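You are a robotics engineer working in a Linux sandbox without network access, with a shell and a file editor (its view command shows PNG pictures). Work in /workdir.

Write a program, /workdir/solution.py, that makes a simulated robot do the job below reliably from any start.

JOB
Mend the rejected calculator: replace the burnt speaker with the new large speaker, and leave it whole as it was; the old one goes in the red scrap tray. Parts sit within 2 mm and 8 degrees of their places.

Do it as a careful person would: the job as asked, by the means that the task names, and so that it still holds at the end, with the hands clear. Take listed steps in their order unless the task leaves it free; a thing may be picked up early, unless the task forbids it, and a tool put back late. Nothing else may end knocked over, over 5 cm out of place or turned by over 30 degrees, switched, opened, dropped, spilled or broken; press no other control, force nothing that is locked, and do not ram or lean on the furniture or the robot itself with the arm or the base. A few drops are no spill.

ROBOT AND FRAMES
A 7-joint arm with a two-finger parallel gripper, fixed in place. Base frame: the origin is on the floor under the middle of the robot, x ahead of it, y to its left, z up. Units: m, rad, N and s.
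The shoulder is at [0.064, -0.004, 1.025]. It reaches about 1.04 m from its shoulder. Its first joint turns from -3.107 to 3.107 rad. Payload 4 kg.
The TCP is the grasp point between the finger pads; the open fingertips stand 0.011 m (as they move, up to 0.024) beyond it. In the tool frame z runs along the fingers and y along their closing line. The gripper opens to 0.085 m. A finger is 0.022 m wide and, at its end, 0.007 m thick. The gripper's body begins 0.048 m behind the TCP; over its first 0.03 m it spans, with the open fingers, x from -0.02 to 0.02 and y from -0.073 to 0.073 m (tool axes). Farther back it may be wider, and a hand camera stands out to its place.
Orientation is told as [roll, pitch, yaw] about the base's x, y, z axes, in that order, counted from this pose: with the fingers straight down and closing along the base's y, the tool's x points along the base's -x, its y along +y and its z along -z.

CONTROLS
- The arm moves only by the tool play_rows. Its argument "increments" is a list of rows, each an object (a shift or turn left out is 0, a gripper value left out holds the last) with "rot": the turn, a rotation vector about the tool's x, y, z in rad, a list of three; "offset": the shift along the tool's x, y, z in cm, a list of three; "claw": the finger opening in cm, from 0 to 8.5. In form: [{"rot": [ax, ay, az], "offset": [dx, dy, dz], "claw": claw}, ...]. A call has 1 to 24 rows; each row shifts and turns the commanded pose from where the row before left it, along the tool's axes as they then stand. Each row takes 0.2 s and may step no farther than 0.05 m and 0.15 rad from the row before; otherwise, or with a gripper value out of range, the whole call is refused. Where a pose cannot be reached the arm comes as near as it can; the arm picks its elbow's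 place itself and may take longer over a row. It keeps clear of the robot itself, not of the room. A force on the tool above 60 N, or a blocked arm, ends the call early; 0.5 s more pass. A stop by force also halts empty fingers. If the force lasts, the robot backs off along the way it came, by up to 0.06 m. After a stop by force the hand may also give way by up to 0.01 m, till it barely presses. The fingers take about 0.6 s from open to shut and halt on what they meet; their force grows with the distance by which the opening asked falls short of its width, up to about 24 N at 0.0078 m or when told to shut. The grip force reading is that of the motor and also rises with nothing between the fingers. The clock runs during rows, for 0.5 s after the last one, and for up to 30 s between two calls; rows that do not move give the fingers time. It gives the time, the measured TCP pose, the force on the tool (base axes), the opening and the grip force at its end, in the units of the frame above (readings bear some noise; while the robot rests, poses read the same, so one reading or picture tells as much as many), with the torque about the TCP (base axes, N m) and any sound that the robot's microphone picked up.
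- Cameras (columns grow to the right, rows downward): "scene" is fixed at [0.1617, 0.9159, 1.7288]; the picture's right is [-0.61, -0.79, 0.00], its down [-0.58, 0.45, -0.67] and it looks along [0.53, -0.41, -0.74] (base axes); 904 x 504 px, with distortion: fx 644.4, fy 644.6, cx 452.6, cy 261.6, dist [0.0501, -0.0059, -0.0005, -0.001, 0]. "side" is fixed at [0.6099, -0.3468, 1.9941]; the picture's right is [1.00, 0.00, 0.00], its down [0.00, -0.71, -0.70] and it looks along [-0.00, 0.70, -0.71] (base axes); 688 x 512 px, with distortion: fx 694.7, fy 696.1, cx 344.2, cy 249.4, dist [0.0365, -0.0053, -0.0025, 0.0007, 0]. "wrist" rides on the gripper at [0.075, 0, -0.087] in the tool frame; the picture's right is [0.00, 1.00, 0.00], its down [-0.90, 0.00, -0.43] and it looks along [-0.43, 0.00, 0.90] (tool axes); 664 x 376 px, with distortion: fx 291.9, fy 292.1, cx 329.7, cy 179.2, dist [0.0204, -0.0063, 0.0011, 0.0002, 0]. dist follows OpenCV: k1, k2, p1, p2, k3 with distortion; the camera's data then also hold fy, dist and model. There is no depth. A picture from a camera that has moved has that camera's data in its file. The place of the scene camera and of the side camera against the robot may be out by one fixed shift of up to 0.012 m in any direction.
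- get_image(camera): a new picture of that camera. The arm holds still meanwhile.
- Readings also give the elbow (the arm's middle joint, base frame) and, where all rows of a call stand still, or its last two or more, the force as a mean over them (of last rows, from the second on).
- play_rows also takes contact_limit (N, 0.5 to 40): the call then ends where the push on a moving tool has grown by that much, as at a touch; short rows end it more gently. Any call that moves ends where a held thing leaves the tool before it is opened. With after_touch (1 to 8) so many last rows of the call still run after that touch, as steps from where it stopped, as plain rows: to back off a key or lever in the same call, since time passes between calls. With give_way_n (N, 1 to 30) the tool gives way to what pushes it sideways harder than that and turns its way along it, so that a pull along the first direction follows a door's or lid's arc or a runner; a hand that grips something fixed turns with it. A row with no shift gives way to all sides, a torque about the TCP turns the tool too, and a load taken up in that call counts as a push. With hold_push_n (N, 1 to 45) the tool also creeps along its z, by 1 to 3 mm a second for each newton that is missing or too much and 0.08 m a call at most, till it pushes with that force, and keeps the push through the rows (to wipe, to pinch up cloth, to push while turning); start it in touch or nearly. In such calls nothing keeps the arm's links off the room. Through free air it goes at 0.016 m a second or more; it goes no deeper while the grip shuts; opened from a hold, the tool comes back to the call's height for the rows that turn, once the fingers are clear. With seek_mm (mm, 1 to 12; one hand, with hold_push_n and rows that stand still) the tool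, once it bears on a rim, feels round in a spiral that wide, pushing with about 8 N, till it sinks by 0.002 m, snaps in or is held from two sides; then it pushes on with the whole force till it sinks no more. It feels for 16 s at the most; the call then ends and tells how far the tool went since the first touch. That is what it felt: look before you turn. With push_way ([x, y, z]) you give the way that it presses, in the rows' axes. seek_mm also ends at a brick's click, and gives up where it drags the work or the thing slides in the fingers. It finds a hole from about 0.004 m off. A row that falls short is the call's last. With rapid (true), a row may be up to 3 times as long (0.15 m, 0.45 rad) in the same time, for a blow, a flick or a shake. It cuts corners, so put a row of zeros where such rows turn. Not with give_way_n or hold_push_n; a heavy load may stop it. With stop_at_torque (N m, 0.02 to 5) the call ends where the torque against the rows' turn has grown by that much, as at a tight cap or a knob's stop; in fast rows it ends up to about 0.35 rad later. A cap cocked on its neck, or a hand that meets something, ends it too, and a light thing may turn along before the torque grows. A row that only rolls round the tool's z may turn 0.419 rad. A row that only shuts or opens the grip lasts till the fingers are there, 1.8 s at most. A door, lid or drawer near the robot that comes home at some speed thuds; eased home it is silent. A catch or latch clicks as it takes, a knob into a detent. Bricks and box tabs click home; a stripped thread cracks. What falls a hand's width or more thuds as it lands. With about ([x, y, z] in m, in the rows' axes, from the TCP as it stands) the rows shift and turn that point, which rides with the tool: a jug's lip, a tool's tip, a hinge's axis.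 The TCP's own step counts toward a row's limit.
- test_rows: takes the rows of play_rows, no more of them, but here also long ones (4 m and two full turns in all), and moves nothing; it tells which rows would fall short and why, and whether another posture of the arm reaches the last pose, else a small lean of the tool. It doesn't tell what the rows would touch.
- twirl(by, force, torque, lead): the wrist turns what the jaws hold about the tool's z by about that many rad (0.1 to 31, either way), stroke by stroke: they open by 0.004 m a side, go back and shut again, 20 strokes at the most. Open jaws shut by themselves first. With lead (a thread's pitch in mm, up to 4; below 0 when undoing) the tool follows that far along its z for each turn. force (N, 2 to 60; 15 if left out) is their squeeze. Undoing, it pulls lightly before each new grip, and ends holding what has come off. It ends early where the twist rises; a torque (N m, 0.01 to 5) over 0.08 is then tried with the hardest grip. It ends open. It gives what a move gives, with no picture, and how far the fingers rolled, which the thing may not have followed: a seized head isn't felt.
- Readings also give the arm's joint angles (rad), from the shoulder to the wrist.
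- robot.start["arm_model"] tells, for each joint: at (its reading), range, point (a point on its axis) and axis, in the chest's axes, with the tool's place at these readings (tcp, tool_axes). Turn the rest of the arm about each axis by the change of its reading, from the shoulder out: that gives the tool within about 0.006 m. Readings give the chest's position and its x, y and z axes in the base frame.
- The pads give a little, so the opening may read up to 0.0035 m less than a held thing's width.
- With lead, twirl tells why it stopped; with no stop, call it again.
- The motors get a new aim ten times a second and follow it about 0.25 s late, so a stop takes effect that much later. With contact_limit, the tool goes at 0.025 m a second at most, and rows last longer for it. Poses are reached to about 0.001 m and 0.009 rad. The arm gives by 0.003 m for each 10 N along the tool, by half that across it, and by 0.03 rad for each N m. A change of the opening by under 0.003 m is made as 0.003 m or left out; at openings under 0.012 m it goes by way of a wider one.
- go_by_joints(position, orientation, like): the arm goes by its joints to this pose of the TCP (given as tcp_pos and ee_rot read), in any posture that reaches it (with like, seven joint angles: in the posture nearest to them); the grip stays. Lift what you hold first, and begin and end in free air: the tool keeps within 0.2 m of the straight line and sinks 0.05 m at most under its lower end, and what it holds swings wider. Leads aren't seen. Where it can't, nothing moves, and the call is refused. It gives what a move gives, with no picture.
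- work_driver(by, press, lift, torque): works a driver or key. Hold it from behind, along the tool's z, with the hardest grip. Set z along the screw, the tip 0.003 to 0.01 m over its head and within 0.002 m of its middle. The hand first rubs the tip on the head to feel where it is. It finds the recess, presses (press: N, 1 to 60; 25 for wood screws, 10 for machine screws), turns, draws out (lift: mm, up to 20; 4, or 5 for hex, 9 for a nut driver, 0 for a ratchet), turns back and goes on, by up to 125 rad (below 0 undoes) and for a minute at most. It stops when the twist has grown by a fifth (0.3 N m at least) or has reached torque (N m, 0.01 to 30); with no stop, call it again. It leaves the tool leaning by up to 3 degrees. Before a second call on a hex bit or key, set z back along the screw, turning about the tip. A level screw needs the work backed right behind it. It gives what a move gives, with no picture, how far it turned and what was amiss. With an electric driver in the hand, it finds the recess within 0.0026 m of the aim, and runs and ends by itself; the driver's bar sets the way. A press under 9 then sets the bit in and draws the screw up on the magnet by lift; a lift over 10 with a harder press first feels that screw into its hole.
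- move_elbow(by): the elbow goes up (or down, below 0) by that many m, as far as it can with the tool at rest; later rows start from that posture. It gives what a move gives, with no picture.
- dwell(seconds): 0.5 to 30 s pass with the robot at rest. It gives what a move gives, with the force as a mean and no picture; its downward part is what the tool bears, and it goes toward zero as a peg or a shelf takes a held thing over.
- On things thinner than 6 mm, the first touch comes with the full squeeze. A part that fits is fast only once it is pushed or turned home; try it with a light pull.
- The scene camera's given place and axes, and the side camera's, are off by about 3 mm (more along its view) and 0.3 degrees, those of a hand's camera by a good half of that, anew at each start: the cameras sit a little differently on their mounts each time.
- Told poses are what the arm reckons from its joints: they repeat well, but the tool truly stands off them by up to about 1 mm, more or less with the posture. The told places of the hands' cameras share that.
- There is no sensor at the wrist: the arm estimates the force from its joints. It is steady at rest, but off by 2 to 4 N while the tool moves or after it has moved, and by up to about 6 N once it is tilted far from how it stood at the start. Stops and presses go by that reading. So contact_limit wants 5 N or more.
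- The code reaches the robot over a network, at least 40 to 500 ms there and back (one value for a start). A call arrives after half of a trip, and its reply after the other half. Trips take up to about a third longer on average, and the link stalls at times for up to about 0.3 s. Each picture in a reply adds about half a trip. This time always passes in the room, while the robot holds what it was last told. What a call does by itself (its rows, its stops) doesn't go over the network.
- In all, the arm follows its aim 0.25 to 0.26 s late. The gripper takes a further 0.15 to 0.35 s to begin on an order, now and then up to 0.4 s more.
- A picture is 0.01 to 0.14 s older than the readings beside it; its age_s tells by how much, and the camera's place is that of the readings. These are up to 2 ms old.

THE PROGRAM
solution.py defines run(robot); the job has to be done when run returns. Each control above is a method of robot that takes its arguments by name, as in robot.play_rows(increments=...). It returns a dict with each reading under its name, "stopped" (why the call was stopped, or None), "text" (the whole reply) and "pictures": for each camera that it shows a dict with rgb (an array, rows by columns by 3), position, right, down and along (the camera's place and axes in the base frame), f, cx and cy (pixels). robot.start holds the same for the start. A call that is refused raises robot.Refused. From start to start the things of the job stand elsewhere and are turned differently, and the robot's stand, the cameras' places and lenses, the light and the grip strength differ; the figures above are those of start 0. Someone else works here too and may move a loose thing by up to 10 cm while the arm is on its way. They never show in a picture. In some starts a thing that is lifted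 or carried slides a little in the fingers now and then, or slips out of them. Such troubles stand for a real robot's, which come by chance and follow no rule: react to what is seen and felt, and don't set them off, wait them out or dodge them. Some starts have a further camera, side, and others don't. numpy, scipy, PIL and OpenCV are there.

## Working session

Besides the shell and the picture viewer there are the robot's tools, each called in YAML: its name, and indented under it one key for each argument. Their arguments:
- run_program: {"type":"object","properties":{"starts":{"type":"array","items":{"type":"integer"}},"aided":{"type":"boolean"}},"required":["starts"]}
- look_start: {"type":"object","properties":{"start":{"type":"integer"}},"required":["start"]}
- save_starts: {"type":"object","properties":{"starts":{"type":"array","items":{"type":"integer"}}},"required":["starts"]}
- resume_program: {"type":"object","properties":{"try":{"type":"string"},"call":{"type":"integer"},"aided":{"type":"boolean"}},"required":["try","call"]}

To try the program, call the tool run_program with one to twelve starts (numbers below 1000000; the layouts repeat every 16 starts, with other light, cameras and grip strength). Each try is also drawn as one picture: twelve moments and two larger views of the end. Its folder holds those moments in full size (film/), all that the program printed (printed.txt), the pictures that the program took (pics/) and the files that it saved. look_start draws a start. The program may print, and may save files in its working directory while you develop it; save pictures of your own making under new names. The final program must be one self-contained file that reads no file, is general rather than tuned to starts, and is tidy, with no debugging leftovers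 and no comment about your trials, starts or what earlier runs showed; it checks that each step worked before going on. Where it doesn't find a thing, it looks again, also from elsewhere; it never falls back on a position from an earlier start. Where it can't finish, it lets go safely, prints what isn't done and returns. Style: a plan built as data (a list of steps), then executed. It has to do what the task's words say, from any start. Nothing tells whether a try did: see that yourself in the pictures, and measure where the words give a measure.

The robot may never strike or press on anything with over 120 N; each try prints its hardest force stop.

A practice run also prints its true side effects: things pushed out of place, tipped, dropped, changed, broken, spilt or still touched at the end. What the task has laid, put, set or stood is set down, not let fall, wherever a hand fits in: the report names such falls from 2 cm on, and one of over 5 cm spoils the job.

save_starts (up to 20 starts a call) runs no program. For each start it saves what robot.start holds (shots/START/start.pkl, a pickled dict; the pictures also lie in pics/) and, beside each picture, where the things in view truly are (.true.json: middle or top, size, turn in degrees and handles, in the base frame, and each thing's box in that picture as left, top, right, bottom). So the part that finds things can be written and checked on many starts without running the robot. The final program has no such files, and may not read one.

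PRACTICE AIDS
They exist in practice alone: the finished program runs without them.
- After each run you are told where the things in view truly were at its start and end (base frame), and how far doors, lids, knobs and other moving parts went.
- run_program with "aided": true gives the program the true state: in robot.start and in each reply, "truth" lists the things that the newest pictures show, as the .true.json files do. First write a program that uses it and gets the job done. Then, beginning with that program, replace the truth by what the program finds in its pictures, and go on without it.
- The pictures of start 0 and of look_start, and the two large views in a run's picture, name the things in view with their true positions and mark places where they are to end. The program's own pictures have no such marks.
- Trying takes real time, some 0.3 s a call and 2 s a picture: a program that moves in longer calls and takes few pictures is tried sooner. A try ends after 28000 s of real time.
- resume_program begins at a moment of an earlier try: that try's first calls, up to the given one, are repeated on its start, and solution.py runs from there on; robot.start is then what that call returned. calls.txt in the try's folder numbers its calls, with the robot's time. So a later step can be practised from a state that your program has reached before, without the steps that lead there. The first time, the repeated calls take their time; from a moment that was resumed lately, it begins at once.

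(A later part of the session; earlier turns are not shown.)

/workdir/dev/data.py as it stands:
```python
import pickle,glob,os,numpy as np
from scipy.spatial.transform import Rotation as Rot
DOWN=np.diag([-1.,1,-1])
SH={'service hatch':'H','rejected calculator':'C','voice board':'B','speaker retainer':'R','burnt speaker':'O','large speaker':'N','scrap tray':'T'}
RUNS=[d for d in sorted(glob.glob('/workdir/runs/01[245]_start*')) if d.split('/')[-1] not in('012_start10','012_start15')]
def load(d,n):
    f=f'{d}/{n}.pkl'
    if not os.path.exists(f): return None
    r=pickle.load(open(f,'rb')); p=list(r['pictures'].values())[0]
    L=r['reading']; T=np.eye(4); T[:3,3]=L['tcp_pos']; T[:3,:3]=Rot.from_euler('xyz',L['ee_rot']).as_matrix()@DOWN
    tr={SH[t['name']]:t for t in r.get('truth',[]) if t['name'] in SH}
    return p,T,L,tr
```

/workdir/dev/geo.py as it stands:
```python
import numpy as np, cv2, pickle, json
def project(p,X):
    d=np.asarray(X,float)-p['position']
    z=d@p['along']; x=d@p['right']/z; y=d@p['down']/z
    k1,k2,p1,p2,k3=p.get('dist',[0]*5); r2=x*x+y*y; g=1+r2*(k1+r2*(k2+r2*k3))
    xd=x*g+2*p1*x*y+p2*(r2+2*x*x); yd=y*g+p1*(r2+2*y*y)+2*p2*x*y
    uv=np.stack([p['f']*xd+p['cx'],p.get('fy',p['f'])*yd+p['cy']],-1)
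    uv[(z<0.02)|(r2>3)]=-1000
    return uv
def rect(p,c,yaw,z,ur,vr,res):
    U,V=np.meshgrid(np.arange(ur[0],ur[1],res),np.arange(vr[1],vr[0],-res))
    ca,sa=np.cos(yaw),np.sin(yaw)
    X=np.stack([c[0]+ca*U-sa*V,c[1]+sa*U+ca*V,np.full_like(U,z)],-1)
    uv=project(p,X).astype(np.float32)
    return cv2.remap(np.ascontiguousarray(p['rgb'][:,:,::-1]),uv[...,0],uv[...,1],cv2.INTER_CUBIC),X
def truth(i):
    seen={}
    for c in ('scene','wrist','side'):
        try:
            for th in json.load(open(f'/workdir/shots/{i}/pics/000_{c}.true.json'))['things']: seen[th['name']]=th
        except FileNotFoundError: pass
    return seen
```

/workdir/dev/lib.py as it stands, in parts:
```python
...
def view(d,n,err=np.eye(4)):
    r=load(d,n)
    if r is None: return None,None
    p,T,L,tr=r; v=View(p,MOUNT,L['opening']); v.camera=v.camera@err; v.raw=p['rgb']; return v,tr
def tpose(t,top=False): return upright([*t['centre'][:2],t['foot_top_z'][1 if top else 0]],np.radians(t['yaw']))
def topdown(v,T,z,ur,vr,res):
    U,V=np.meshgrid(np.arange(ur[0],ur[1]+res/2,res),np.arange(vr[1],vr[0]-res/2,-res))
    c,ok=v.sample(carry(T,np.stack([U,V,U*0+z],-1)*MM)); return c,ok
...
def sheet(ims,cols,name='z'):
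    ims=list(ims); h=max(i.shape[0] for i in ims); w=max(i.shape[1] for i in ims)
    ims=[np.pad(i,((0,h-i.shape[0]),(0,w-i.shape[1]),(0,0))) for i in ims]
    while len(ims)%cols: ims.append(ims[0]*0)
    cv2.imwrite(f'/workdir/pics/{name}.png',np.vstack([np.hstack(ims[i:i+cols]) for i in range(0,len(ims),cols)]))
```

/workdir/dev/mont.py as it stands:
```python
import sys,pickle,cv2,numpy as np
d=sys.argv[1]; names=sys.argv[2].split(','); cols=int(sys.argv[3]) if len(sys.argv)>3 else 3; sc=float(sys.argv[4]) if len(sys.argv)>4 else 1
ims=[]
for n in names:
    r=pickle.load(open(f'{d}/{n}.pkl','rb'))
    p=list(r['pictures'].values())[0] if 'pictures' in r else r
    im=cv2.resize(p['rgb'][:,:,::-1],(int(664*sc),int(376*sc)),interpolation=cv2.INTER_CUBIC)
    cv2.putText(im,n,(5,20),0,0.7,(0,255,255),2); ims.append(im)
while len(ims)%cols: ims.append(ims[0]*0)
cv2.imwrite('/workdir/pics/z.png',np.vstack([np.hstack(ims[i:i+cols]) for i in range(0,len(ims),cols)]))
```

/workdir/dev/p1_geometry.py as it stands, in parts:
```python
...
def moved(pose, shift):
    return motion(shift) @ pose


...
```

View /workdir/start0/pics/000_scene.png

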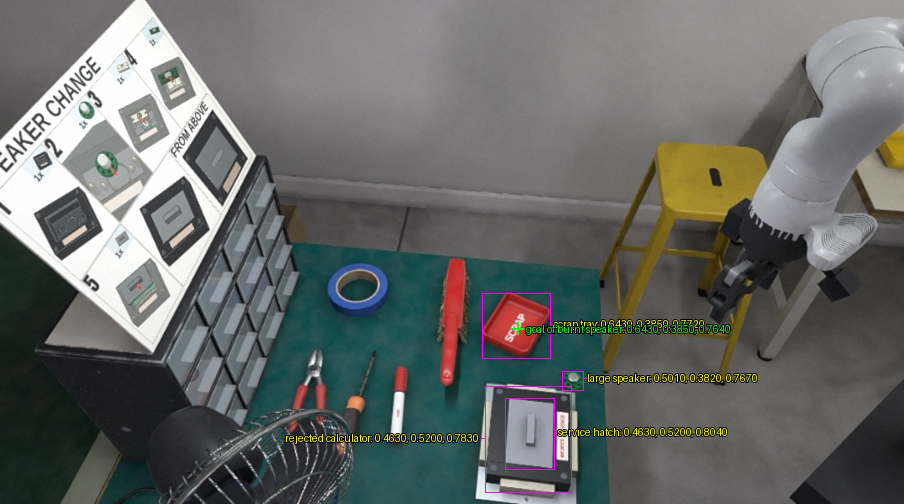

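```bash
cd /workdir && ls runs | head -50; python3 dev/mont.py runs/014_start0 s0,s1,s2,c0,c1,c2,H1,H3,H4,B1,R1,R7 3 0.8 2>&1 || ls runs/014*
```

```text
002_start0
003_start0
004_start0
005_start0
006_start0
007_start0
008_start0
009_start0
010_start0
011_start0
012_start1
012_start10
012_start11
012_start12
012_start15
012_start7
014_start10
014_start15
014_start2
014_start3
014_start4
014_start8
015_start13
015_start14
015_start16
015_start17
015_start27
015_start5
015_start6
015_start9
Traceback (most recent call last):
  File "/workdir/dev/mont.py", line 5, in <module>
    r=pickle.load(open(f'{d}/{n}.pkl','rb'))
                  ~~~~^^^^^^^^^^^^^^^^^^^^^
FileNotFoundError: [Errno 2] No such file or directory: 'runs/014_start0/s0.pkl'
runs/014_start10:
B0.pkl
B1.pkl
B2.pkl
B3.pkl
B4.pkl
B5.pkl
B6.pkl
B7.pkl
B8.pkl
B9.pkl
H0.pkl
H1.pkl
H2.pkl
H3.pkl
H4.pkl
H5.pkl
H6.pkl
H7.pkl
H8.pkl
H9.pkl
N0.pkl
N1.pkl
N2.pkl
N3.pkl
N4.pkl
O0.pkl
O1.pkl
O2.pkl
O3.pkl
O4.pkl
R0.pkl
R1.pkl
R2.pkl
R3.pkl
R4.pkl
R5.pkl
R6.pkl
R7.pkl
R8.pkl
R9.pkl
c0.pkl
c1.pkl
c2.pkl
calls.txt
film
film.png
pics
printed.txt
s0.pkl
s1.pkl
s2.pkl
solution.py

runs/014_start15:
B0.pkl
B1.pkl
B2.pkl
B3.pkl
B4.pkl
B5.pkl
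B6.pkl
B7.pkl
B8.pkl
B9.pkl
H0.pkl
H1.pkl
H2.pkl
H3.pkl
H4.pkl
H5.pkl
H6.pkl
H7.pkl
H8.pkl
H9.pkl
N0.pkl
N1.pkl
N2.pkl
N3.pkl
N4.pkl
O0.pkl
O1.pkl
O2.pkl
O3.pkl
O4.pkl
R0.pkl
R1.pkl
R2.pkl
R3.pkl
R4.pkl
R5.pkl
R6.pkl
R7.pkl
R8.pkl
R9.pkl
c0.pkl
c1.pkl
c2.pkl
calls.txt
film
film.png
pics
printed.txt
s0.pkl
s1.pkl
s2.pkl
solution.py

runs/014_start2:
B0.pkl
B1.pkl
B2.pkl
B3.pkl
B4.pkl
B5.pkl
B6.pkl
B7.pkl
B8.pkl
B9.pkl
H0.pkl
H1.pkl
H2.pkl
H3.pkl
H4.pkl
H5.pkl
H6.pkl
H7.pkl
H8.pkl
H9.pkl
N0.pkl
N1.pkl
N2.pkl
N3.pkl
N4.pkl
O0.pkl
O1.pkl
O2.pkl
O3.pkl
O4.pkl
R0.pkl
R1.pkl
R2.pkl
R3.pkl
R4.pkl
R5.pkl
R6.pkl
R7.pkl
R8.pkl
R9.pkl
c0.pkl
c1.pkl
c2.pkl
calls.txt
film
film.png
pics
printed.txt
s0.pkl
s1.pkl
s2.pkl
solution.py

runs/014_start3:
B0.pkl
B1.pkl
B2.pkl
B3.pkl
B4.pkl
B5.pkl
B6.pkl
B7.pkl
B8.pkl
B9.pkl
H0.pkl
H1.pkl
H2.pkl
H3.pkl
H4.pkl
H5.pkl
H6.pkl
H7.pkl
H8.pkl
H9.pkl
N0.pkl
N1.pkl
N2.pkl
N3.pkl
N4.pkl
O0.pkl
O1.pkl
O2.pkl
O3.pkl
O4.pkl
R0.pkl
R1.pkl
R2.pkl
R3.pkl
R4.pkl
R5.pkl
R6.pkl
R7.pkl
R8.pkl
R9.pkl
c0.pkl
c1.pkl
c2.pkl
calls.txt
film
film.png
pics
printed.txt
s0.pkl
s1.pkl
s2.pkl
solution.py

runs/014_start4:
B0.pkl
B1.pkl
B2.pkl
B3.pkl
B4.pkl
B5.pkl
B6.pkl
B7.pkl
B8.pkl
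B9.pkl
H0.pkl
H1.pkl
H2.pkl
H3.pkl
H4.pkl
H5.pkl
H6.pkl
H7.pkl
H8.pkl
H9.pkl
N0.pkl
N1.pkl
N2.pkl
N3.pkl
N4.pkl
O0.pkl
O1.pkl
O2.pkl
O3.pkl
O4.pkl
R0.pkl
R1.pkl
R2.pkl
R3.pkl
R4.pkl
R5.pkl
R6.pkl
R7.pkl
R8.pkl
R9.pkl
c0.pkl
c1.pkl
c2.pkl
calls.txt
film
film.png
pics
printed.txt
s0.pkl
s1.pkl
s2.pkl
solution.py

runs/014_start8:
B0.pkl
B1.pkl
B2.pkl
B3.pkl
B4.pkl
B5.pkl
B6.pkl
B7.pkl
B8.pkl
B9.pkl
H0.pkl
H1.pkl
H2.pkl
H3.pkl
H4.pkl
H5.pkl
H6.pkl
H7.pkl
H8.pkl
H9.pkl
N0.pkl
N1.pkl
N2.pkl
N3.pkl
N4.pkl
O0.pkl
O1.pkl
O2.pkl
O3.pkl
O4.pkl
R0.pkl
R1.pkl
R2.pkl
R3.pkl
R4.pkl
R5.pkl
R6.pkl
R7.pkl
R8.pkl
R9.pkl
c0.pkl
c1.pkl
c2.pkl
calls.txt
film
film.png
pics
printed.txt
s0.pkl
s1.pkl
s2.pkl
solution.py
```

```bash
cd /workdir && python3 - <<'E'
import sys; sys.path.insert(0,'dev')
from geo import *
import numpy as np
for i in range(16):
    t=truth(i); s=pickle.load(open(f'shots/{i}/start.pkl','rb'))
    o=f"{i:2d} {list(s['pictures'])} tcp {np.round(s['tcp_pos'],2)} "
    for k,v in t.items():
        o+=f" | {k[:5]} {np.round(v.get('centre',v.get('top')),3)[:2]} {v['yaw']}"
    print(o)
E
nproc; free -g
```

```text
 0 ['scene', 'wrist', 'side'] tcp [0.34 0.31 1.09]  | large [0.501 0.382] -126.0 | servi [0.463 0.52 ] -45.0 | red s [0.643 0.385] -67.0 | rejec [0.463 0.52 ] -45.0 | scrap [0.643 0.385] -67.0
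 1 ['scene', 'wrist', 'side'] tcp [0.28 0.37 1.08]  | large [0.623 0.212] -28.0 | servi [0.534 0.378] -45.0 | red s [0.718 0.143] -72.0 | rejec [0.534 0.378] -45.0 | red r [0.212 0.707] -45.0
 2 ['scene', 'wrist', 'side'] tcp [0.21 0.31 1.1 ]  | large [0.486 0.338] 91.0 | servi [0.428 0.485] -45.0 | red s [0.597 0.293] -54.0 | rejec [0.428 0.485] -45.0
 3 ['scene', 'wrist', 'side'] tcp [0.25 0.39 1.05]  | large [0.562 0.314] 135.0 | servi [0.498 0.485] -45.0 | red s [0.709 0.288] -33.0 | rejec [0.498 0.485] -45.0
 4 ['scene', 'wrist', 'side'] tcp [0.45 0.07 1.04]  | large [0.539 0.33 ] 27.0 | servi [0.463 0.52 ] -45.0 | red s [0.614 0.412] -90.0
 5 ['scene', 'wrist', 'side'] tcp [0.03 0.46 1.03]  | large [0.434 0.295] 1.0 | servi [0.392 0.449] -45.0 | red s [0.567 0.235] -27.0 | red r [0.07  0.778] -45.0 | rejec [0.392 0.449] -45.0
 6 ['scene', 'wrist', 'side'] tcp [0.2  0.41 1.07]  | large [0.52  0.276] -174.0 | servi [0.463 0.449] -45.0 | red s [0.63  0.329] -173.0 | rejec [0.463 0.449] -45.0
 7 ['scene', 'wrist', 'side'] tcp [0.45 0.1  1.05]  | large [0.601 0.352] 114.0 | servi [0.534 0.52 ] -45.0 | red s [0.703 0.424] -49.0
 8 ['scene', 'wrist', 'side'] tcp [0.46 0.04 1.12]  | large [0.543 0.316] -105.0 | servi [0.428 0.414] -45.0 | red s [0.62  0.235] -26.0 | scrap [0.62  0.235] -26.0
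 9 ['scene', 'wrist', 'side'] tcp [0.3  0.34 1.1 ]  | large [0.525 0.362] -32.0 | servi [0.463 0.52 ] -45.0 | red s [0.641 0.405] -60.0 | rejec [0.463 0.52 ] -45.0
10 ['scene', 'wrist', 'side'] tcp [ 0.46 -0.05  1.07]  | large [0.565 0.343] -70.0 | servi [0.498 0.485] -45.0 | red s [0.659 0.272] -59.0
11 ['scene', 'wrist', 'side'] tcp [0.4  0.22 1.11]  | large [0.553 0.381] -6.0 | servi [0.498 0.555] -45.0 | red s [0.696 0.406] -71.0
12 ['scene', 'wrist', 'side'] tcp [0.15 0.35 1.09]  | large [0.523 0.384] -47.0 | servi [0.569 0.485] -45.0 | red s [0.678 0.358] -38.0
13 ['scene', 'wrist', 'side'] tcp [0.43 0.17 1.07]  | large [0.495 0.362] -90.0 | servi [0.392 0.449] -45.0 | red s [0.562 0.278] 25.0 | scrap [0.562 0.278] 25.0 | rejec [0.392 0.449] -45.0 | hand  [0.629 0.417] -42.0
14 ['scene', 'wrist', 'side'] tcp [0.13 0.41 1.12]  | large [0.497 0.345] 161.0 | servi [0.498 0.485] -45.0 | red s [0.623 0.314] -79.0
15 ['scene', 'wrist', 'side'] tcp [0.46 0.01 1.12]  | large [0.383 0.45 ] 50.0 | servi [0.463 0.52 ] -45.0 | red s [0.537 0.359] -45.0
2
               total        used        free      shared  buff/cache   available
Mem:               3           0           3           0           0           3
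Swap:              0           0           0
```

```bash
cd /workdir && python3 dev/mont.py runs/014_start15 s0,s1,s2,c0,c1,c2,H1,H3,H4,B1,R1,R7 3 0.9
```

```text
(no output)
```

View /workdir/pics/z.png

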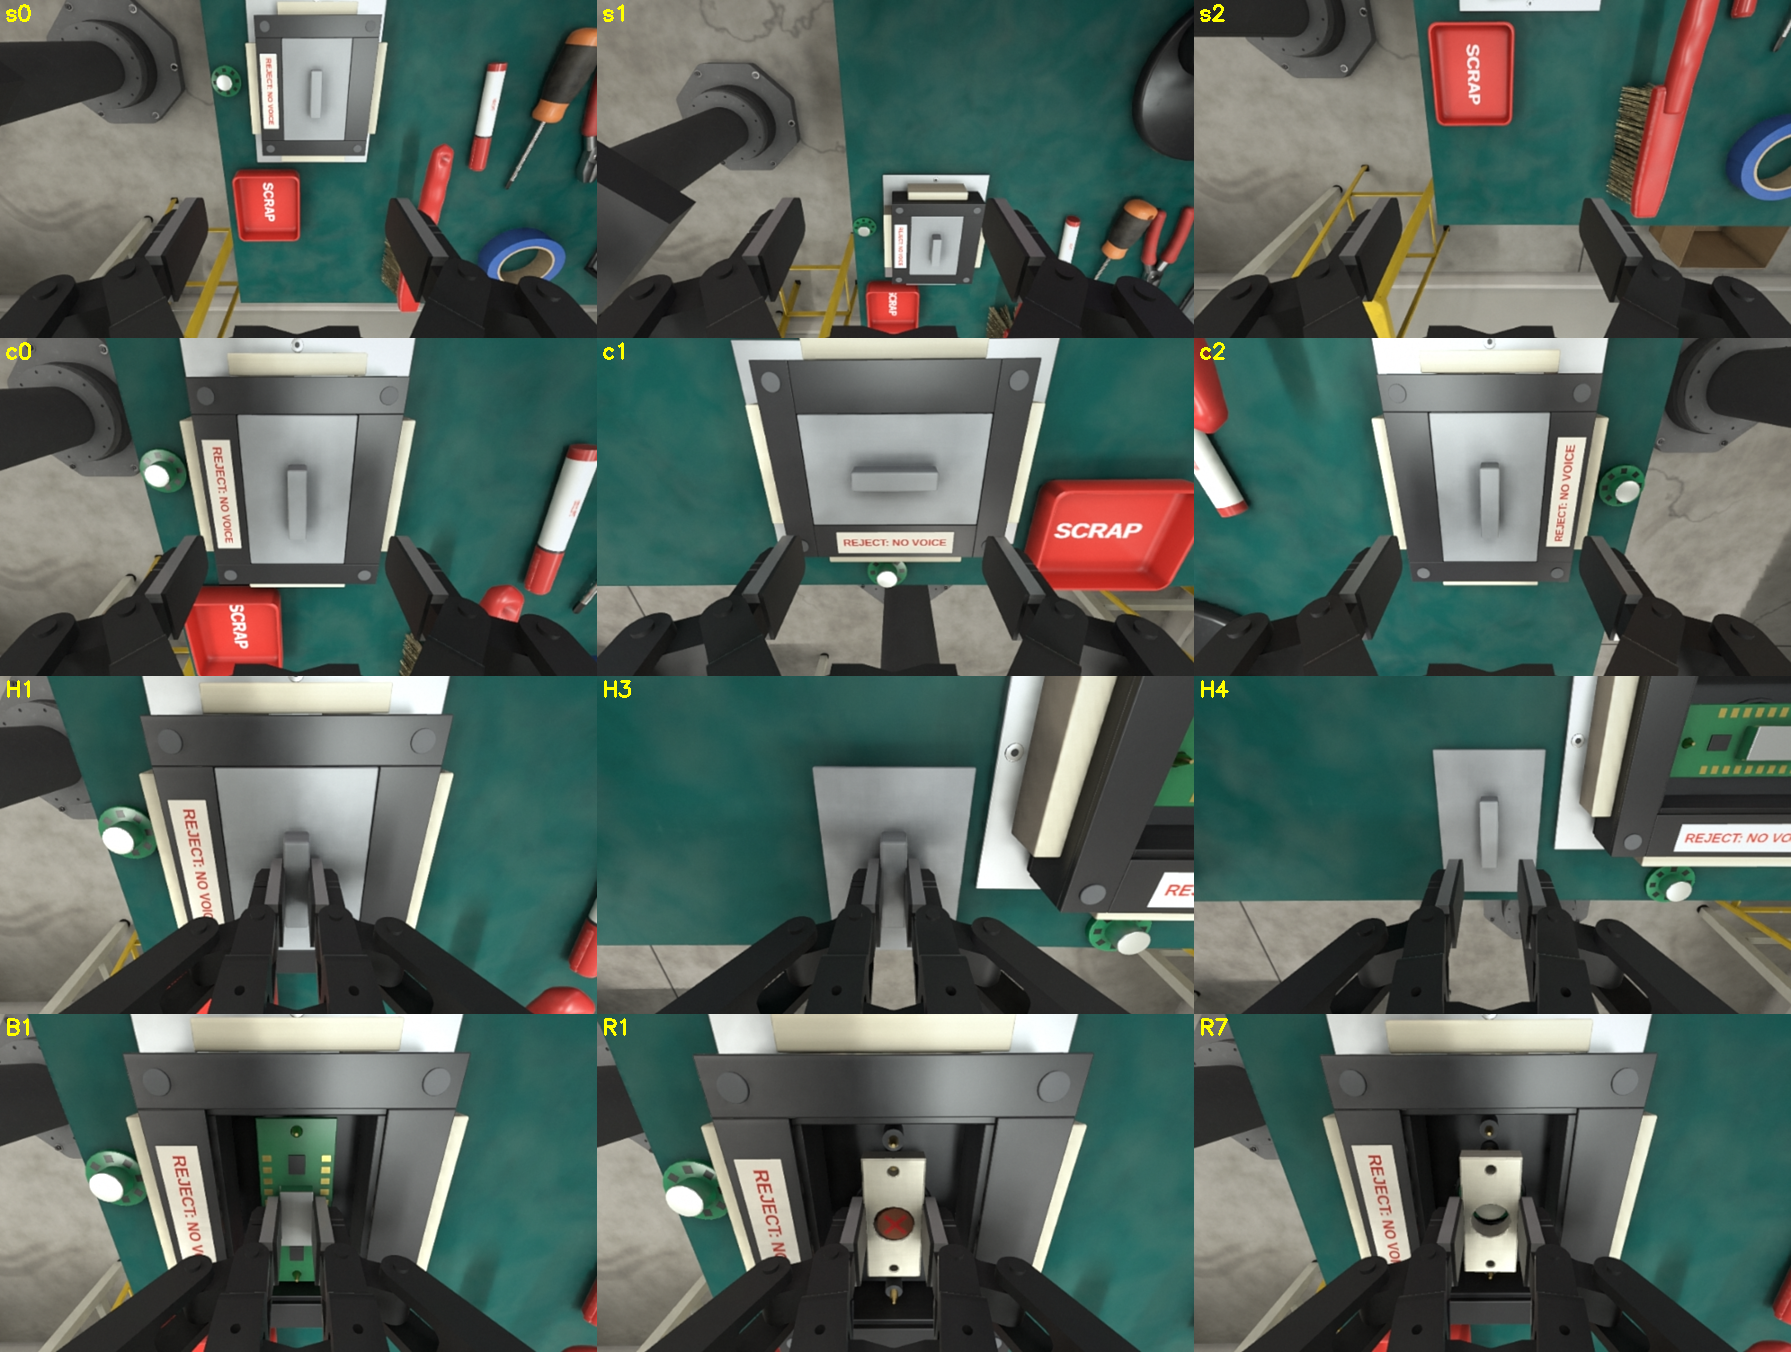

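```bash
cd /workdir && python3 dev/mont.py runs/014_start3 O0,O1,O2,O3,O4,N0,N1,N2,N3,N4,R5,R8 3 0.9; cp pics/z.png pics/z2.png; python3 dev/mont.py runs/015_start5 lost_a,lost_b,lost_s,R4 2 1
```

```text
(no output)
```

View /workdir/pics/z2.png

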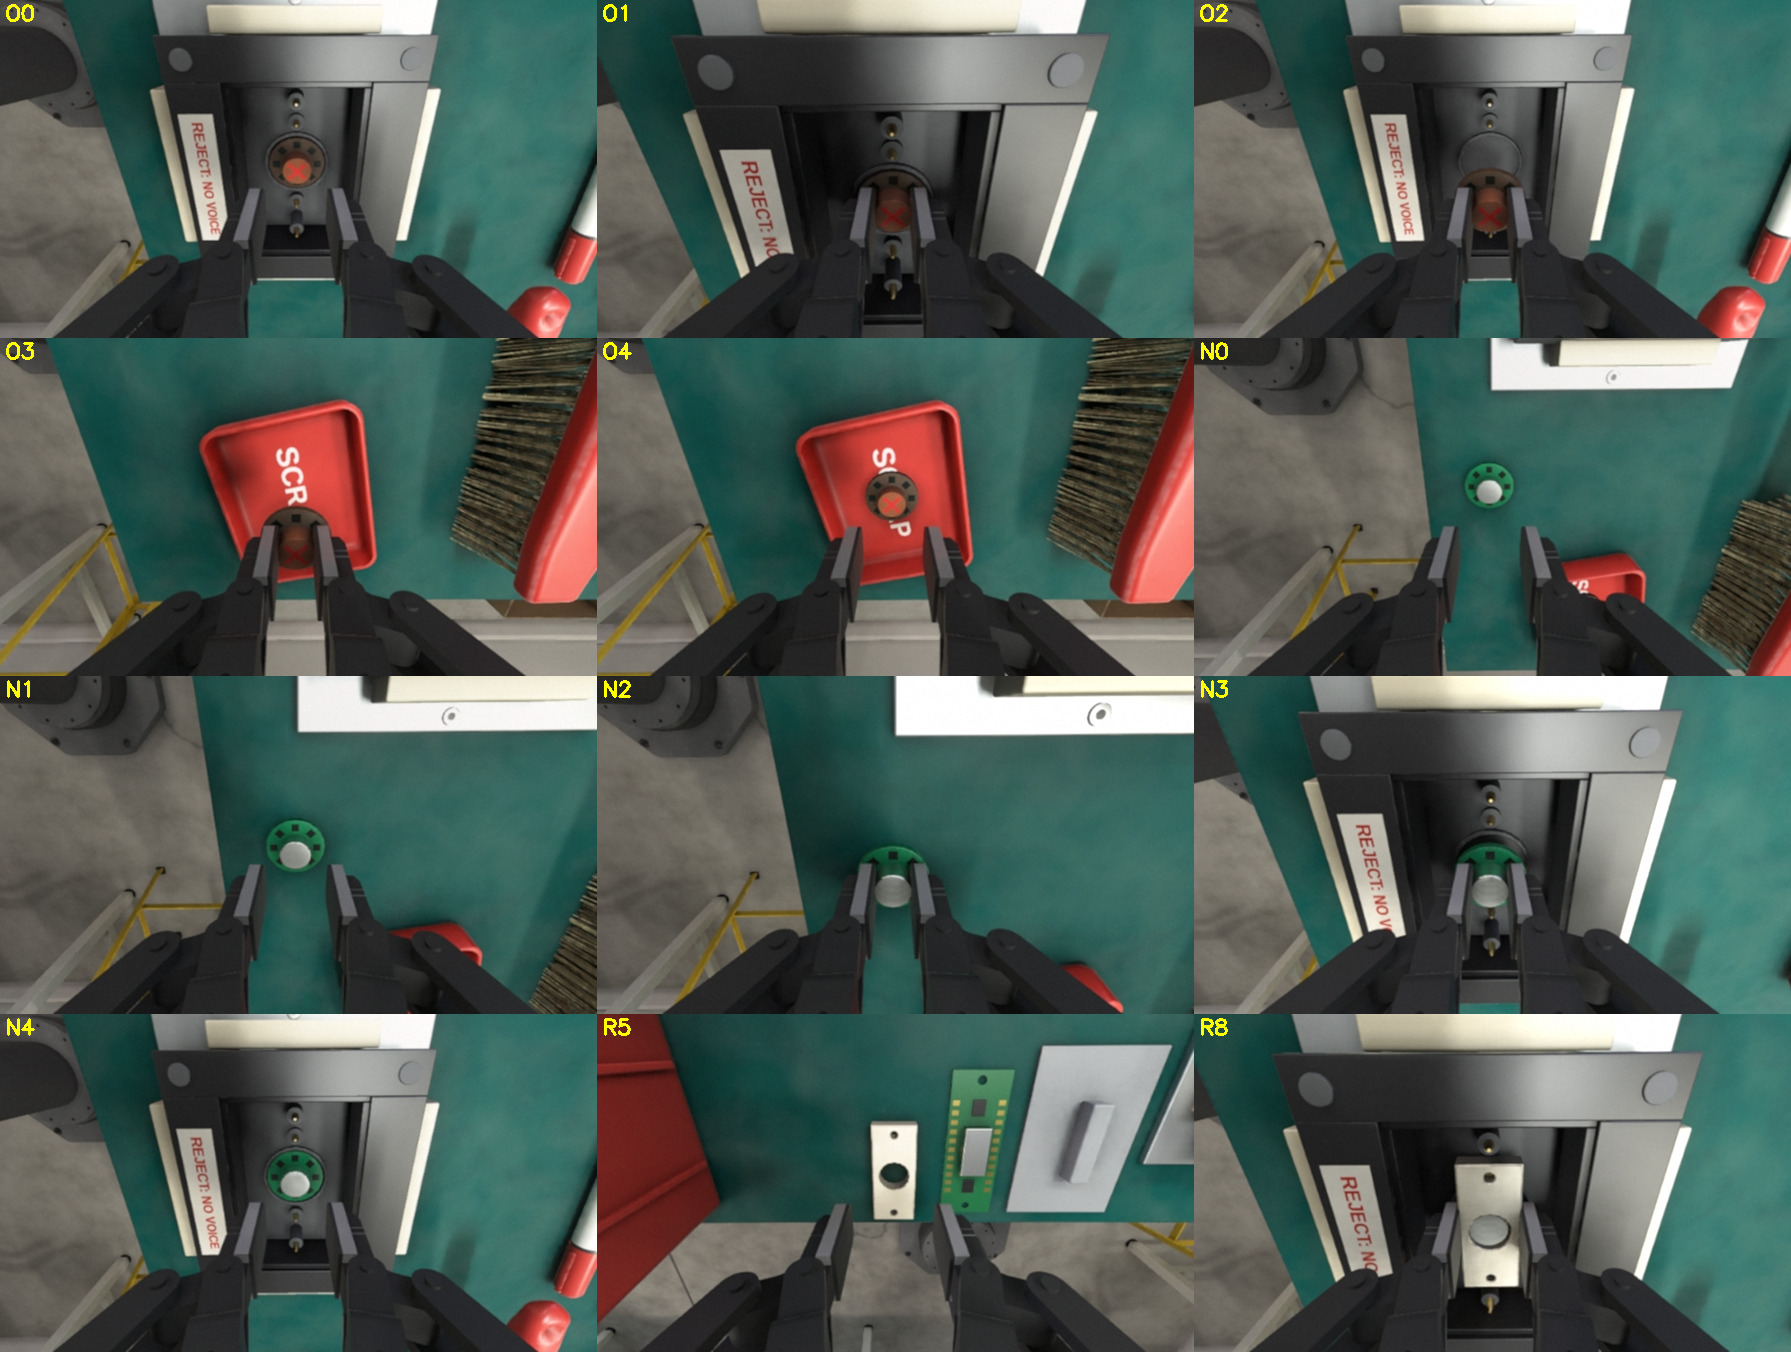

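View /workdir/pics/z.png

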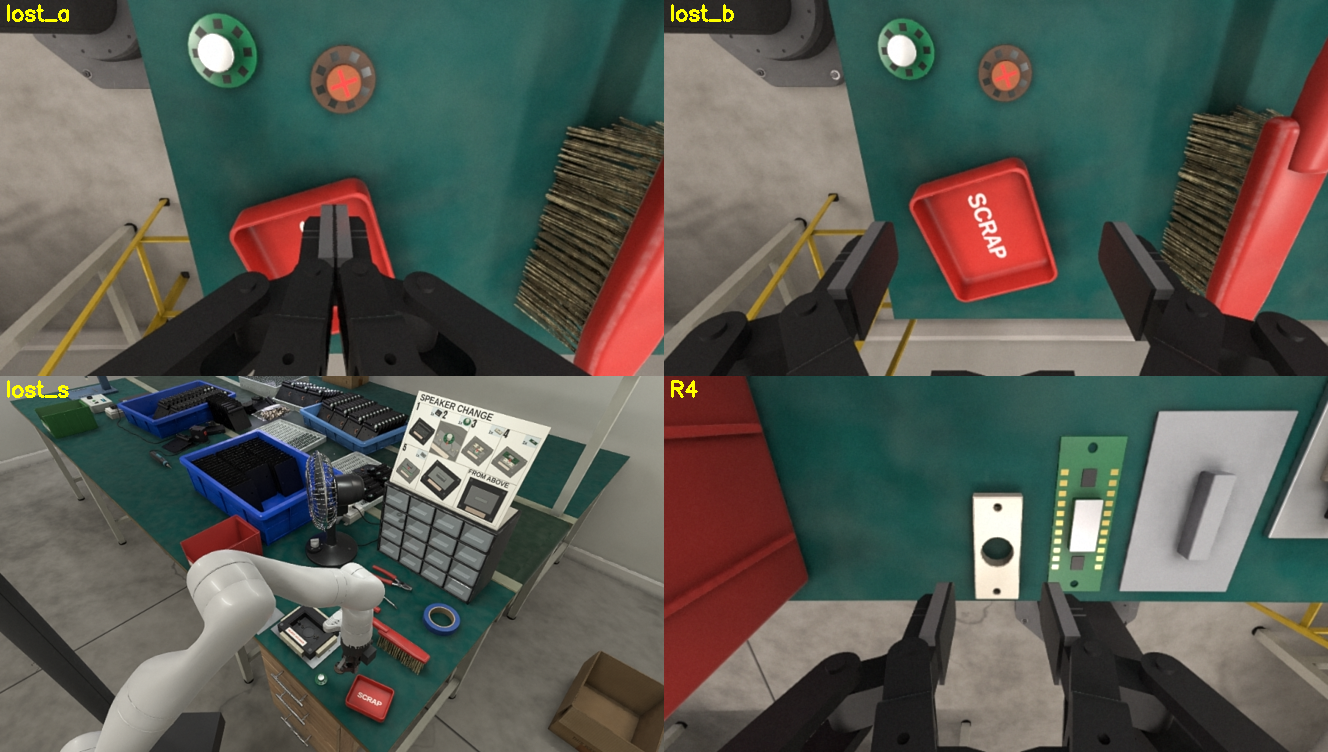

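```bash
cd /workdir && cut -c1-150 runs/014_start3/printed.txt | grep -v " pic " | sed -n '1,48p;88,150p'
```

```text
start q7 [1.108, 0.297, -0.009, 1.501, 0.002, 1.34, 2.025]
  1   2.9 joints       20.2  -19.9 1000.0 F(-0.6,-0.1,0.1) op 85.2 0.1     C(0,0,783,y0,t0)
[0.86, 0.862, 0.185, 0.677, -0.143, 1.616, 1.616]
  2   3.7 go           19.9  -20.1 1000.5 F(-0.7,0.4,0.6) op 85.2 0.1     C(0,0,783,y0,t0)
  4   5.8 go         -199.7  -59.5  998.6 F(-0.8,0.3,-0.4) op 85.2 0.0     C(0,0,783,y0,t0)
  6   8.9 go          199.7  -41.3 1000.2 F(-1.8,-0.4,-0.1) op 85.2 0.1     C(0,0,783,y0,t0)
  8  11.2 go            0.7   -0.1  869.2 F(0.0,0.0,0.1) op 85.2 0.1     C(0,0,783,y0,t0)
 10  14.5 go            0.4  -19.6  860.1 F(-0.4,-0.4,1.4) op 85.2 0.0     C(0,0,783,y0,t0)
 12  17.8 go            0.1   -0.4  869.6 F(-1.2,1.1,1.3) op 85.2 0.0     C(0,0,783,y0,t0)
 14  23.3 go            0.3    0.0  849.3 F(-1.3,0.6,1.9) op 28.1 0.1     C(0,0,783,y0,t0) H(0,0,804,y0,t0)
 16  25.0 go            0.4   -0.1  824.1 F(-3.6,2.1,3.6) op 28.1 0.0     C(0,0,783,y0,t0) H(0,0,804,y0,t0)
 17  26.3 claw0         0.8    0.3  824.9 F(-3.1,1.7,4.9) op 12.0 31.6     C(1,-1,783,y0,t0) H(1,-1,804,y0,t0)
 19  27.7 side          0.8    1.2  824.9 F(-2.1,-14.8,9.7) op 12.0 31.6     C(1,1,783,y0,t0) H(1,1,804,y0,t0)
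 20  28.5 pull          0.8    1.3  824.9 F(-2.3,-14.1,7.2) op 12.0 31.8     C(1,1,783,y0,t0) H(1,1,804,y0,t0)
 21  29.4 pull          0.8    1.3  825.0 F(-2.4,-12.7,4.5) op 12.0 31.7     C(1,1,783,y0,t0) H(1,1,804,y0,t0)
 22  30.3 pull          0.8    1.6  826.9 F(-1.8,-10.2,3.6) op 12.0 32.1   pop  C(1,1,783,y0,t0) H(1,1,806,y0,t1)
 23  31.1 go            0.1    0.0  829.1 F(-1.3,1.3,1.6) op 12.0 31.4     C(1,1,783,y0,t0) H(0,0,808,y0,t1)
 24  32.4 go            0.1    0.4  853.9 F(-1.2,1.2,-0.1) op 12.0 31.7     C(1,1,783,y0,t0) H(0,0,833,y0,t1)
 26  33.4 go            0.2    0.4  843.7 F(-1.7,1.4,0.5) op 12.0 32.2     C(1,1,783,y0,t0) H(0,0,823,y0,t1)
 27  36.7 carry      -145.3  -59.5  843.2 F(-1.1,-0.5,0.3) op 12.0 31.5     C(1,1,783,y0,t0) H(-146,-59,823,y-90,t1)
 28  38.0 go         -145.5  -59.3  796.7 F(-0.1,-0.1,1.3) op 12.0 31.3     C(1,1,783,y0,t0) H(-146,-59,776,y-90,t1)
 30  39.7 set        -145.9  -58.8  788.5 F(-0.3,-1.4,11.3) op 12.0 31.9     C(1,1,783,y0,t0) H(-146,-59,768,y-90,t0)
 31  40.5 go         -145.8  -58.8  788.6 F(-0.6,0.4,5.7) op 12.0 32.0     C(1,1,783,y0,t0) H(-146,-59,768,y-90,t0)
 32  41.8 claw28     -144.5  -58.5  787.9 F(0.6,0.8,6.0) op 27.6 0.1     C(1,1,783,y0,t0) H(-146,-59,768,y-90,t0)
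 33  42.9 go         -145.1  -59.4  843.6 F(-0.4,2.0,0.0) op 28.1 0.1     C(1,1,783,y0,t0) H(-146,-59,768,y-90,t0)
 35  46.2 go            0.3    0.0  848.4 F(-1.8,0.4,0.5) op 28.1 0.0     C(1,1,783,y0,t0) B(1,1,791,y0,t0)
 37  48.0 go            0.6    0.0  813.1 F(-1.1,-0.2,2.4) op 28.1 0.3     C(1,1,783,y0,t0) B(1,1,791,y0,t0)
 38  49.3 claw0         0.4    0.1  813.9 F(-1.1,-0.5,4.5) op 16.1 31.5     C(1,-1,783,y0,t0) B(1,-1,791,y0,t0)
 40  50.6 side          0.3    0.8  813.5 F(-0.6,-16.0,7.5) op 16.1 31.5     C(1,1,783,y0,t0) B(1,1,791,y0,t0)
 41  51.5 pull          0.3    0.8  813.5 F(-0.6,-15.1,4.8) op 16.1 32.1     C(1,1,783,y0,t0) B(1,1,791,y0,t0)
 42  52.4 pull          0.2    0.9  813.6 F(-0.7,-13.7,2.3) op 16.1 31.6     C(1,1,783,y0,t0) B(1,1,791,y0,t0)
 43  53.2 pull          0.3    1.0  813.8 F(-0.8,-11.7,-0.7) op 16.1 31.9     C(1,1,783,y0,t0) B(1,1,791,y0,t0)
 44  54.1 pull          0.3    1.0  813.9 F(-0.8,-11.1,-1.6) op 16.1 31.7     C(1,1,783,y0,t0) B(1,1,791,y0,t0)
 45  55.0 pull          0.4    1.7  816.4 F(-2.1,-10.5,-1.4) op 16.1 31.7   pop  C(1,1,783,y0,t0) B(1,1,794,y0,t1)
 46  56.0 go            0.5   -0.1  823.0 F(-1.1,1.1,1.8) op 16.1 31.2     C(1,1,783,y0,t0) B(1,-1,800,y0,t1)
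 47  57.0 go            0.5   -0.2  842.7 F(-1.8,0.4,1.6) op 16.1 32.0     C(1,1,783,y0,t0) B(1,-1,820,y0,t1)
 49  58.0 go            0.4   -0.1  844.7 F(-1.3,0.8,1.8) op 16.1 32.2     C(1,1,783,y0,t0) B(1,-1,822,y0,t1)
 50  61.1 carry      -211.4  -65.4  842.6 F(-1.1,1.5,0.4) op 16.1 31.8     C(1,1,783,y0,t0) B(-211,-66,820,y-90,t1)
 51  62.5 go         -211.0  -65.9  794.2 F(-0.8,0.7,1.3) op 16.1 32.3     C(1,1,783,y0,t0) B(-211,-66,772,y-90,t1)
 53  64.2 set        -211.5  -64.6  787.6 F(0.9,-2.1,9.6) op 16.1 31.5     C(1,1,783,y0,t0) B(-212,-65,765,y-90,t0)
 54  65.1 go         -211.4  -64.6  787.7 F(-0.3,1.3,5.0) op 16.1 32.0     C(1,1,783,y0,t0) B(-211,-66,765,y-90,t0)
 55  66.7 claw28     -211.3  -64.8  787.6 F(-0.2,0.4,0.4) op 28.1 0.0     C(1,1,783,y0,t0) B(-211,-66,765,y-90,t0)
 56  67.8 go         -211.7  -64.8  843.2 F(-0.6,0.7,0.9) op 28.1 0.1     C(1,1,783,y0,t0) B(-211,-66,765,y-90,t0)
 58  71.1 go           -0.4   -0.4  848.5 F(0.2,1.9,1.5) op 38.9 0.0     C(1,1,783,y0,t0)
 60  73.3 go            0.2    0.4  798.2 F(-2.0,0.3,0.4) op 38.9 0.1     C(0,0,783,y0,t0) R(0,0,779,y0,t0)
 61  74.6 claw0         0.2    0.5  799.6 F(-1.8,0.3,3.1) op 28.1 32.0     C(1,1,783,y0,t0) R(1,1,779,y0,t0)
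 63  75.9 side          0.2    1.1  799.4 F(-2.3,-16.1,8.8) op 28.1 31.5     C(1,1,783,y0,t0) R(1,1,779,y0,t0)
 64  76.8 pull          0.2    1.1  799.4 F(-1.7,-13.2,5.0) op 28.1 31.5     C(1,1,783,y0,t0) R(1,1,779,y0,t0)
119 137.9 go         -263.3  -80.7  842.5 F(-0.8,0.6,-0.1) op 28.1 31.9     C(1,1,783,y0,t0) R(-263,-82,823,y-89,t0)
120 141.1 carry         0.7    0.1  843.2 F(0.1,0.4,2.8) op 28.1 31.4     C(1,1,783,y0,t0) R(1,0,823,y0,t1)
121 142.5 go            0.6    0.4  811.6 F(-0.0,1.4,2.5) op 28.1 31.6     C(1,1,783,y0,t0) R(2,1,792,y1,t1)
INHAND R -0.0014 -0.0009 1
123 143.8 go           -0.5    0.4  810.8 F(0.5,1.5,1.6) op 28.1 32.1     C(1,1,783,y0,t0) R(1,0,791,y1,t1)
124 145.7 insert       -0.4    0.8  800.4 F(-0.4,-4.0,9.5) op 28.1 31.9     C(1,1,783,y0,t0) R(1,1,781,y0,t0)
126 147.0 press        -0.6    0.7  799.4 F(-0.1,-8.5,17.9) op 28.1 32.0   snap  C(1,1,783,y0,t0) R(1,1,779,y0,t0)
127 147.8 go           -0.5    0.6  799.4 F(-0.4,-1.8,4.0) op 28.1 31.7     C(1,1,783,y0,t0) R(1,1,779,y0,t0)
128 149.1 claw39       -0.5    0.5  797.1 F(-0.5,0.2,1.2) op 38.9 0.0     C(1,1,783,y0,t0) R(1,1,779,y0,t0)
129 150.2 go            0.4    0.1  843.9 F(-2.5,0.8,1.2) op 38.9 0.0     C(1,-1,783,y0,t0) R(1,-1,779,y0,t0)
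131 153.5 go         -211.5  -65.0  842.7 F(-0.6,1.4,-0.1) op 28.1 0.1     C(1,-1,783,y0,t0)
133 154.5 go         -211.1  -64.1  818.2 F(-0.9,1.6,1.6) op 28.1 0.0     C(1,-1,783,y0,t0) B(-211,-66,765,y-90,t0)
135 155.6 go         -211.0  -64.5  817.4 F(-1.1,1.8,1.4) op 28.1 0.1     C(1,-1,783,y0,t0) B(-211,-66,765,y-90,t0)
136 157.3 go         -211.3  -64.3  786.9 F(0.5,0.4,4.7) op 28.1 0.1     C(1,-1,783,y0,t0) B(-211,-66,765,y-90,t0)
137 158.8 claw0      -212.1  -64.4  787.7 F(-0.4,0.6,5.2) op 16.1 31.9     C(1,-1,783,y0,t0) B(-211,-66,765,y-90,t0)
138 160.0 go         -211.1  -64.9  843.0 F(0.5,0.8,1.0) op 16.1 31.7     C(1,-1,783,y0,t0) B(-211,-66,820,y-90,t0)
139 163.1 carry         0.3   -0.3  843.6 F(-0.5,1.1,1.3) op 16.1 31.8     C(1,-1,783,y0,t0) B(1,0,821,y0,t1)
140 164.3 go            0.3    0.8  825.7 F(-1.6,0.6,0.5) op 16.1 31.9     C(1,-1,783,y0,t0) B(1,0,803,y0,t1)
INHAND B -0.0014 0.0002 1
142 165.6 go           -0.6    0.6  826.1 F(-1.3,0.6,0.5) op 16.1 31.9     C(1,-1,783,y0,t0) B(1,1,803,y0,t1)
143 167.4 insert       -0.7    0.6  815.0 F(0.1,-3.1,9.2) op 16.1 32.0     C(1,1,783,y0,t0) B(1,1,792,y0,t1)
145 168.7 press        -0.4    0.5  813.7 F(1.0,-6.4,16.4) op 16.1 32.0   snap  C(1,1,783,y0,t0) B(1,1,791,y0,t0)
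146 169.6 go           -0.4    0.5  813.7 F(0.0,-1.6,4.5) op 16.1 32.1     C(1,1,783,y0,t0) B(1,1,791,y0,t0)
147 170.9 claw28       -0.4    0.7  813.2 F(-0.0,0.4,3.4) op 27.6 0.2     C(1,1,783,y0,t0) B(1,1,791,y0,t0)
148 171.7 go            1.0    0.0  843.2 F(-0.3,1.3,-0.5) op 28.1 0.1     C(1,1,783,y0,t0) B(1,1,791,y0,t0)
150 175.0 go         -145.5  -59.1  843.1 F(0.1,0.2,0.8) op 28.1 0.0     C(1,1,783,y0,t0) H(-146,-59,768,y-90,t0)
152 176.3 go         -145.1  -59.3  817.9 F(-0.0,0.3,1.4) op 28.1 0.2     C(1,1,783,y0,t0) H(-146,-59,768,y-90,t0)
154 177.3 go         -145.2  -58.9  818.4 F(-0.1,0.5,1.6) op 28.1 0.1     C(1,1,783,y0,t0) H(-146,-59,768,y-90,t0)
155 179.0 go         -145.2  -58.1  787.9 F(-2.6,1.8,4.1) op 28.1 0.1     C(1,1,783,y0,t0) H(-146,-59,768,y-90,t0)
156 180.2 claw0      -146.9  -58.5  788.8 F(-3.1,0.1,5.2) op 12.0 32.4     C(1,1,783,y0,t0) H(-147,-59,768,y-90,t0)
157 181.5 go         -145.0  -59.1  842.9 F(-0.5,2.9,0.2) op 12.0 31.8     C(1,1,783,y0,t0) H(-145,-60,822,y-90,t0)
158 184.7 carry         0.6    0.2  843.8 F(-0.1,0.5,0.9) op 12.0 31.2     C(1,1,783,y0,t0) H(1,0,817,y0,t0)
159 185.7 go            0.5    0.5  836.6 F(-0.9,2.1,0.5) op 12.0 31.4     C(1,1,783,y0,t0) H(1,1,809,y0,t0)
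INHAND H 0.0 0.0071 0
161 187.0 go            0.1    0.4  843.8 F(-0.7,2.3,0.5) op 12.0 31.9     C(1,1,783,y0,t0) H(1,1,817,y0,t0)
162 188.8 insert        0.2    0.8  832.1 F(0.1,1.3,7.0) op 12.0 32.2     C(1,1,783,y0,t0) H(1,1,805,y0,t0)
164 190.1 press         0.1    0.8  832.0 F(0.2,-2.5,15.1) op 12.0 31.6     C(1,1,783,y0,t0) H(1,1,805,y0,t0)
165 191.0 press         0.2    0.9  831.8 F(-0.2,-4.5,19.0) op 12.0 31.7     C(1,1,783,y0,t0) H(1,1,805,y0,t0)
166 191.8 press         0.3    0.6  831.2 F(0.4,-7.7,22.5) op 12.0 32.0   snap  C(1,1,783,y0,t0) H(1,1,804,y0,t0)
167 192.9 go            0.3    0.6  831.2 F(-0.2,0.8,2.1) op 12.0 31.7     C(1,1,783,y0,t0) H(1,1,804,y0,t0)
168 194.1 claw28        0.6    0.7  830.4 F(-0.4,0.8,-0.1) op 28.1 0.1     C(1,1,783,y0,t0) H(1,1,804,y0,t0)
169 195.0 go            0.3   -0.1  843.3 F(-1.4,0.4,1.0) op 28.1 0.0     C(1,1,783,y0,t0) H(1,1,804,y0,t0)
DONE
```

```bash
cd /workdir/dev && cat > t11.py <<'E'
from lib import *
cal=pickle.load(open('cal.pkl','rb'))
ims=[]
for d in RUNS[::3]:
    C,err=cal[d]
    for n,z in(('O0',14),('O1',14),('O2',14),('O4',14),('N1',14),('N3',14)):
        v,tr=view(d,n,err)
        k=n[0]
        if v is None or k not in tr: ims.append(np.zeros((221,221,3),np.uint8)); continue
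        T=tpose(tr[k]); 
        if n in('O0','O1'): T=moved(C,-0.030*UP)
        c,ok=topdown(v,T,z,(-22,22),(-22,22),0.2)
        im=np.clip(c,0,255).astype(np.uint8)[:,:,::-1].copy()
        ims.append(im)
sheet(ims,6)
s=pickle.load(open('/workdir/shots/1/start.pkl','rb'))
print([k for k in s]); print(s['arm_model'])
for i in range(16):
    s=pickle.load(open(f'/workdir/shots/{i}/start.pkl','rb')); print(s['chest position'],s['chest axes'][0],end=' | ')
E
python3 t11.py; grep -n MOVED ../runs/01[245]*/printed.txt | head -20
```

```text
['stopped', 'text', 't', 'tcp_pos', 'ee_rot', 'contact_force', 'moment', 'opening', 'grasp_force', 'joint angles', 'elbow', 'chest position', 'chest axes', 'pictures', 'arm_model']
{'at': [1.01299, 0.27646, -0.02758, 1.42227, 0.00768, 1.44286, 2.10085], 'range': [[-3.05433, 3.05433], [-2.19911, 2.19911], [-3.05433, 3.05433], [0.03491, 2.53073], [-3.05433, 3.05433], [-2.04204, 2.04204], [-3.05433, 3.05433]], 'point': [[0.06, 0.0, -0.1284], [0.0646, -0.0028, 0.0], [0.1004, 0.0425, 0.2024], [0.1253, 0.0945, 0.4048], [0.2243, 0.276, 0.3783], [0.2773, 0.3667, 0.3648], [0.2772, 0.3668, 0.1973]], 'axis': [[0.0, 0.0, 1.0], [-0.8484, 0.5294, 0.0], [-0.1445, -0.2316, -0.962], [-0.8621, 0.5066, 0.0075], [-0.5017, -0.8556, 0.1275], [-0.8627, 0.5058, -0.0001], [-0.0001, 0.0, 1.0]], 'slides': [False, False, False, False, False, False, False], 'tcp': [0.2772, 0.3668, 0.0553], 'tool_axes': [[-1.0, 0.0003, -0.0001], [0.0003, 1.0, 0.0], [0.0001, 0.0, -1.0]]}
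[-0.0003, -0.0, 1.0247] [1.0, 0.0004, 0.0] | [0.0, 0.0, 1.0248] [1.0, 0.0, 0.0] | [0.0, -0.0001, 1.0248] [1.0, 0.0004, 0.0] | [0.0001, -0.0001, 1.0248] [1.0, 0.0004, 0.0] | [0.0001, 0.0002, 1.0248] [1.0, 0.0004, 0.0] | [-0.0001, 0.0001, 1.0248] [1.0, 0.0004, 0.0] | [0.0, -0.0, 1.0248] [1.0, 0.0004, 0.0] | [0.0, 0.0, 1.0249] [1.0, 0.0004, 0.0] | [-0.0001, 0.0, 1.0247] [1.0, 0.0004, 0.0] | [-0.0001, 0.0001, 1.0248] [1.0, 0.0004, 0.0] | [-0.0, 0.0001, 1.0248] [1.0, 0.0004, 0.0] | [0.0, 0.0, 1.0248] [1.0, 0.0004, 0.0] | [0.0001, -0.0002, 1.0249] [1.0, 0.0004, 0.0] | [0.0, -0.0001, 1.0248] [1.0, 0.0004, 0.0] | [-0.0001, 0.0001, 1.0248] [1.0, 0.0004, 0.0] | [0.0001, -0.0, 1.0248] [1.0, 0.0, 0.0] | 
```

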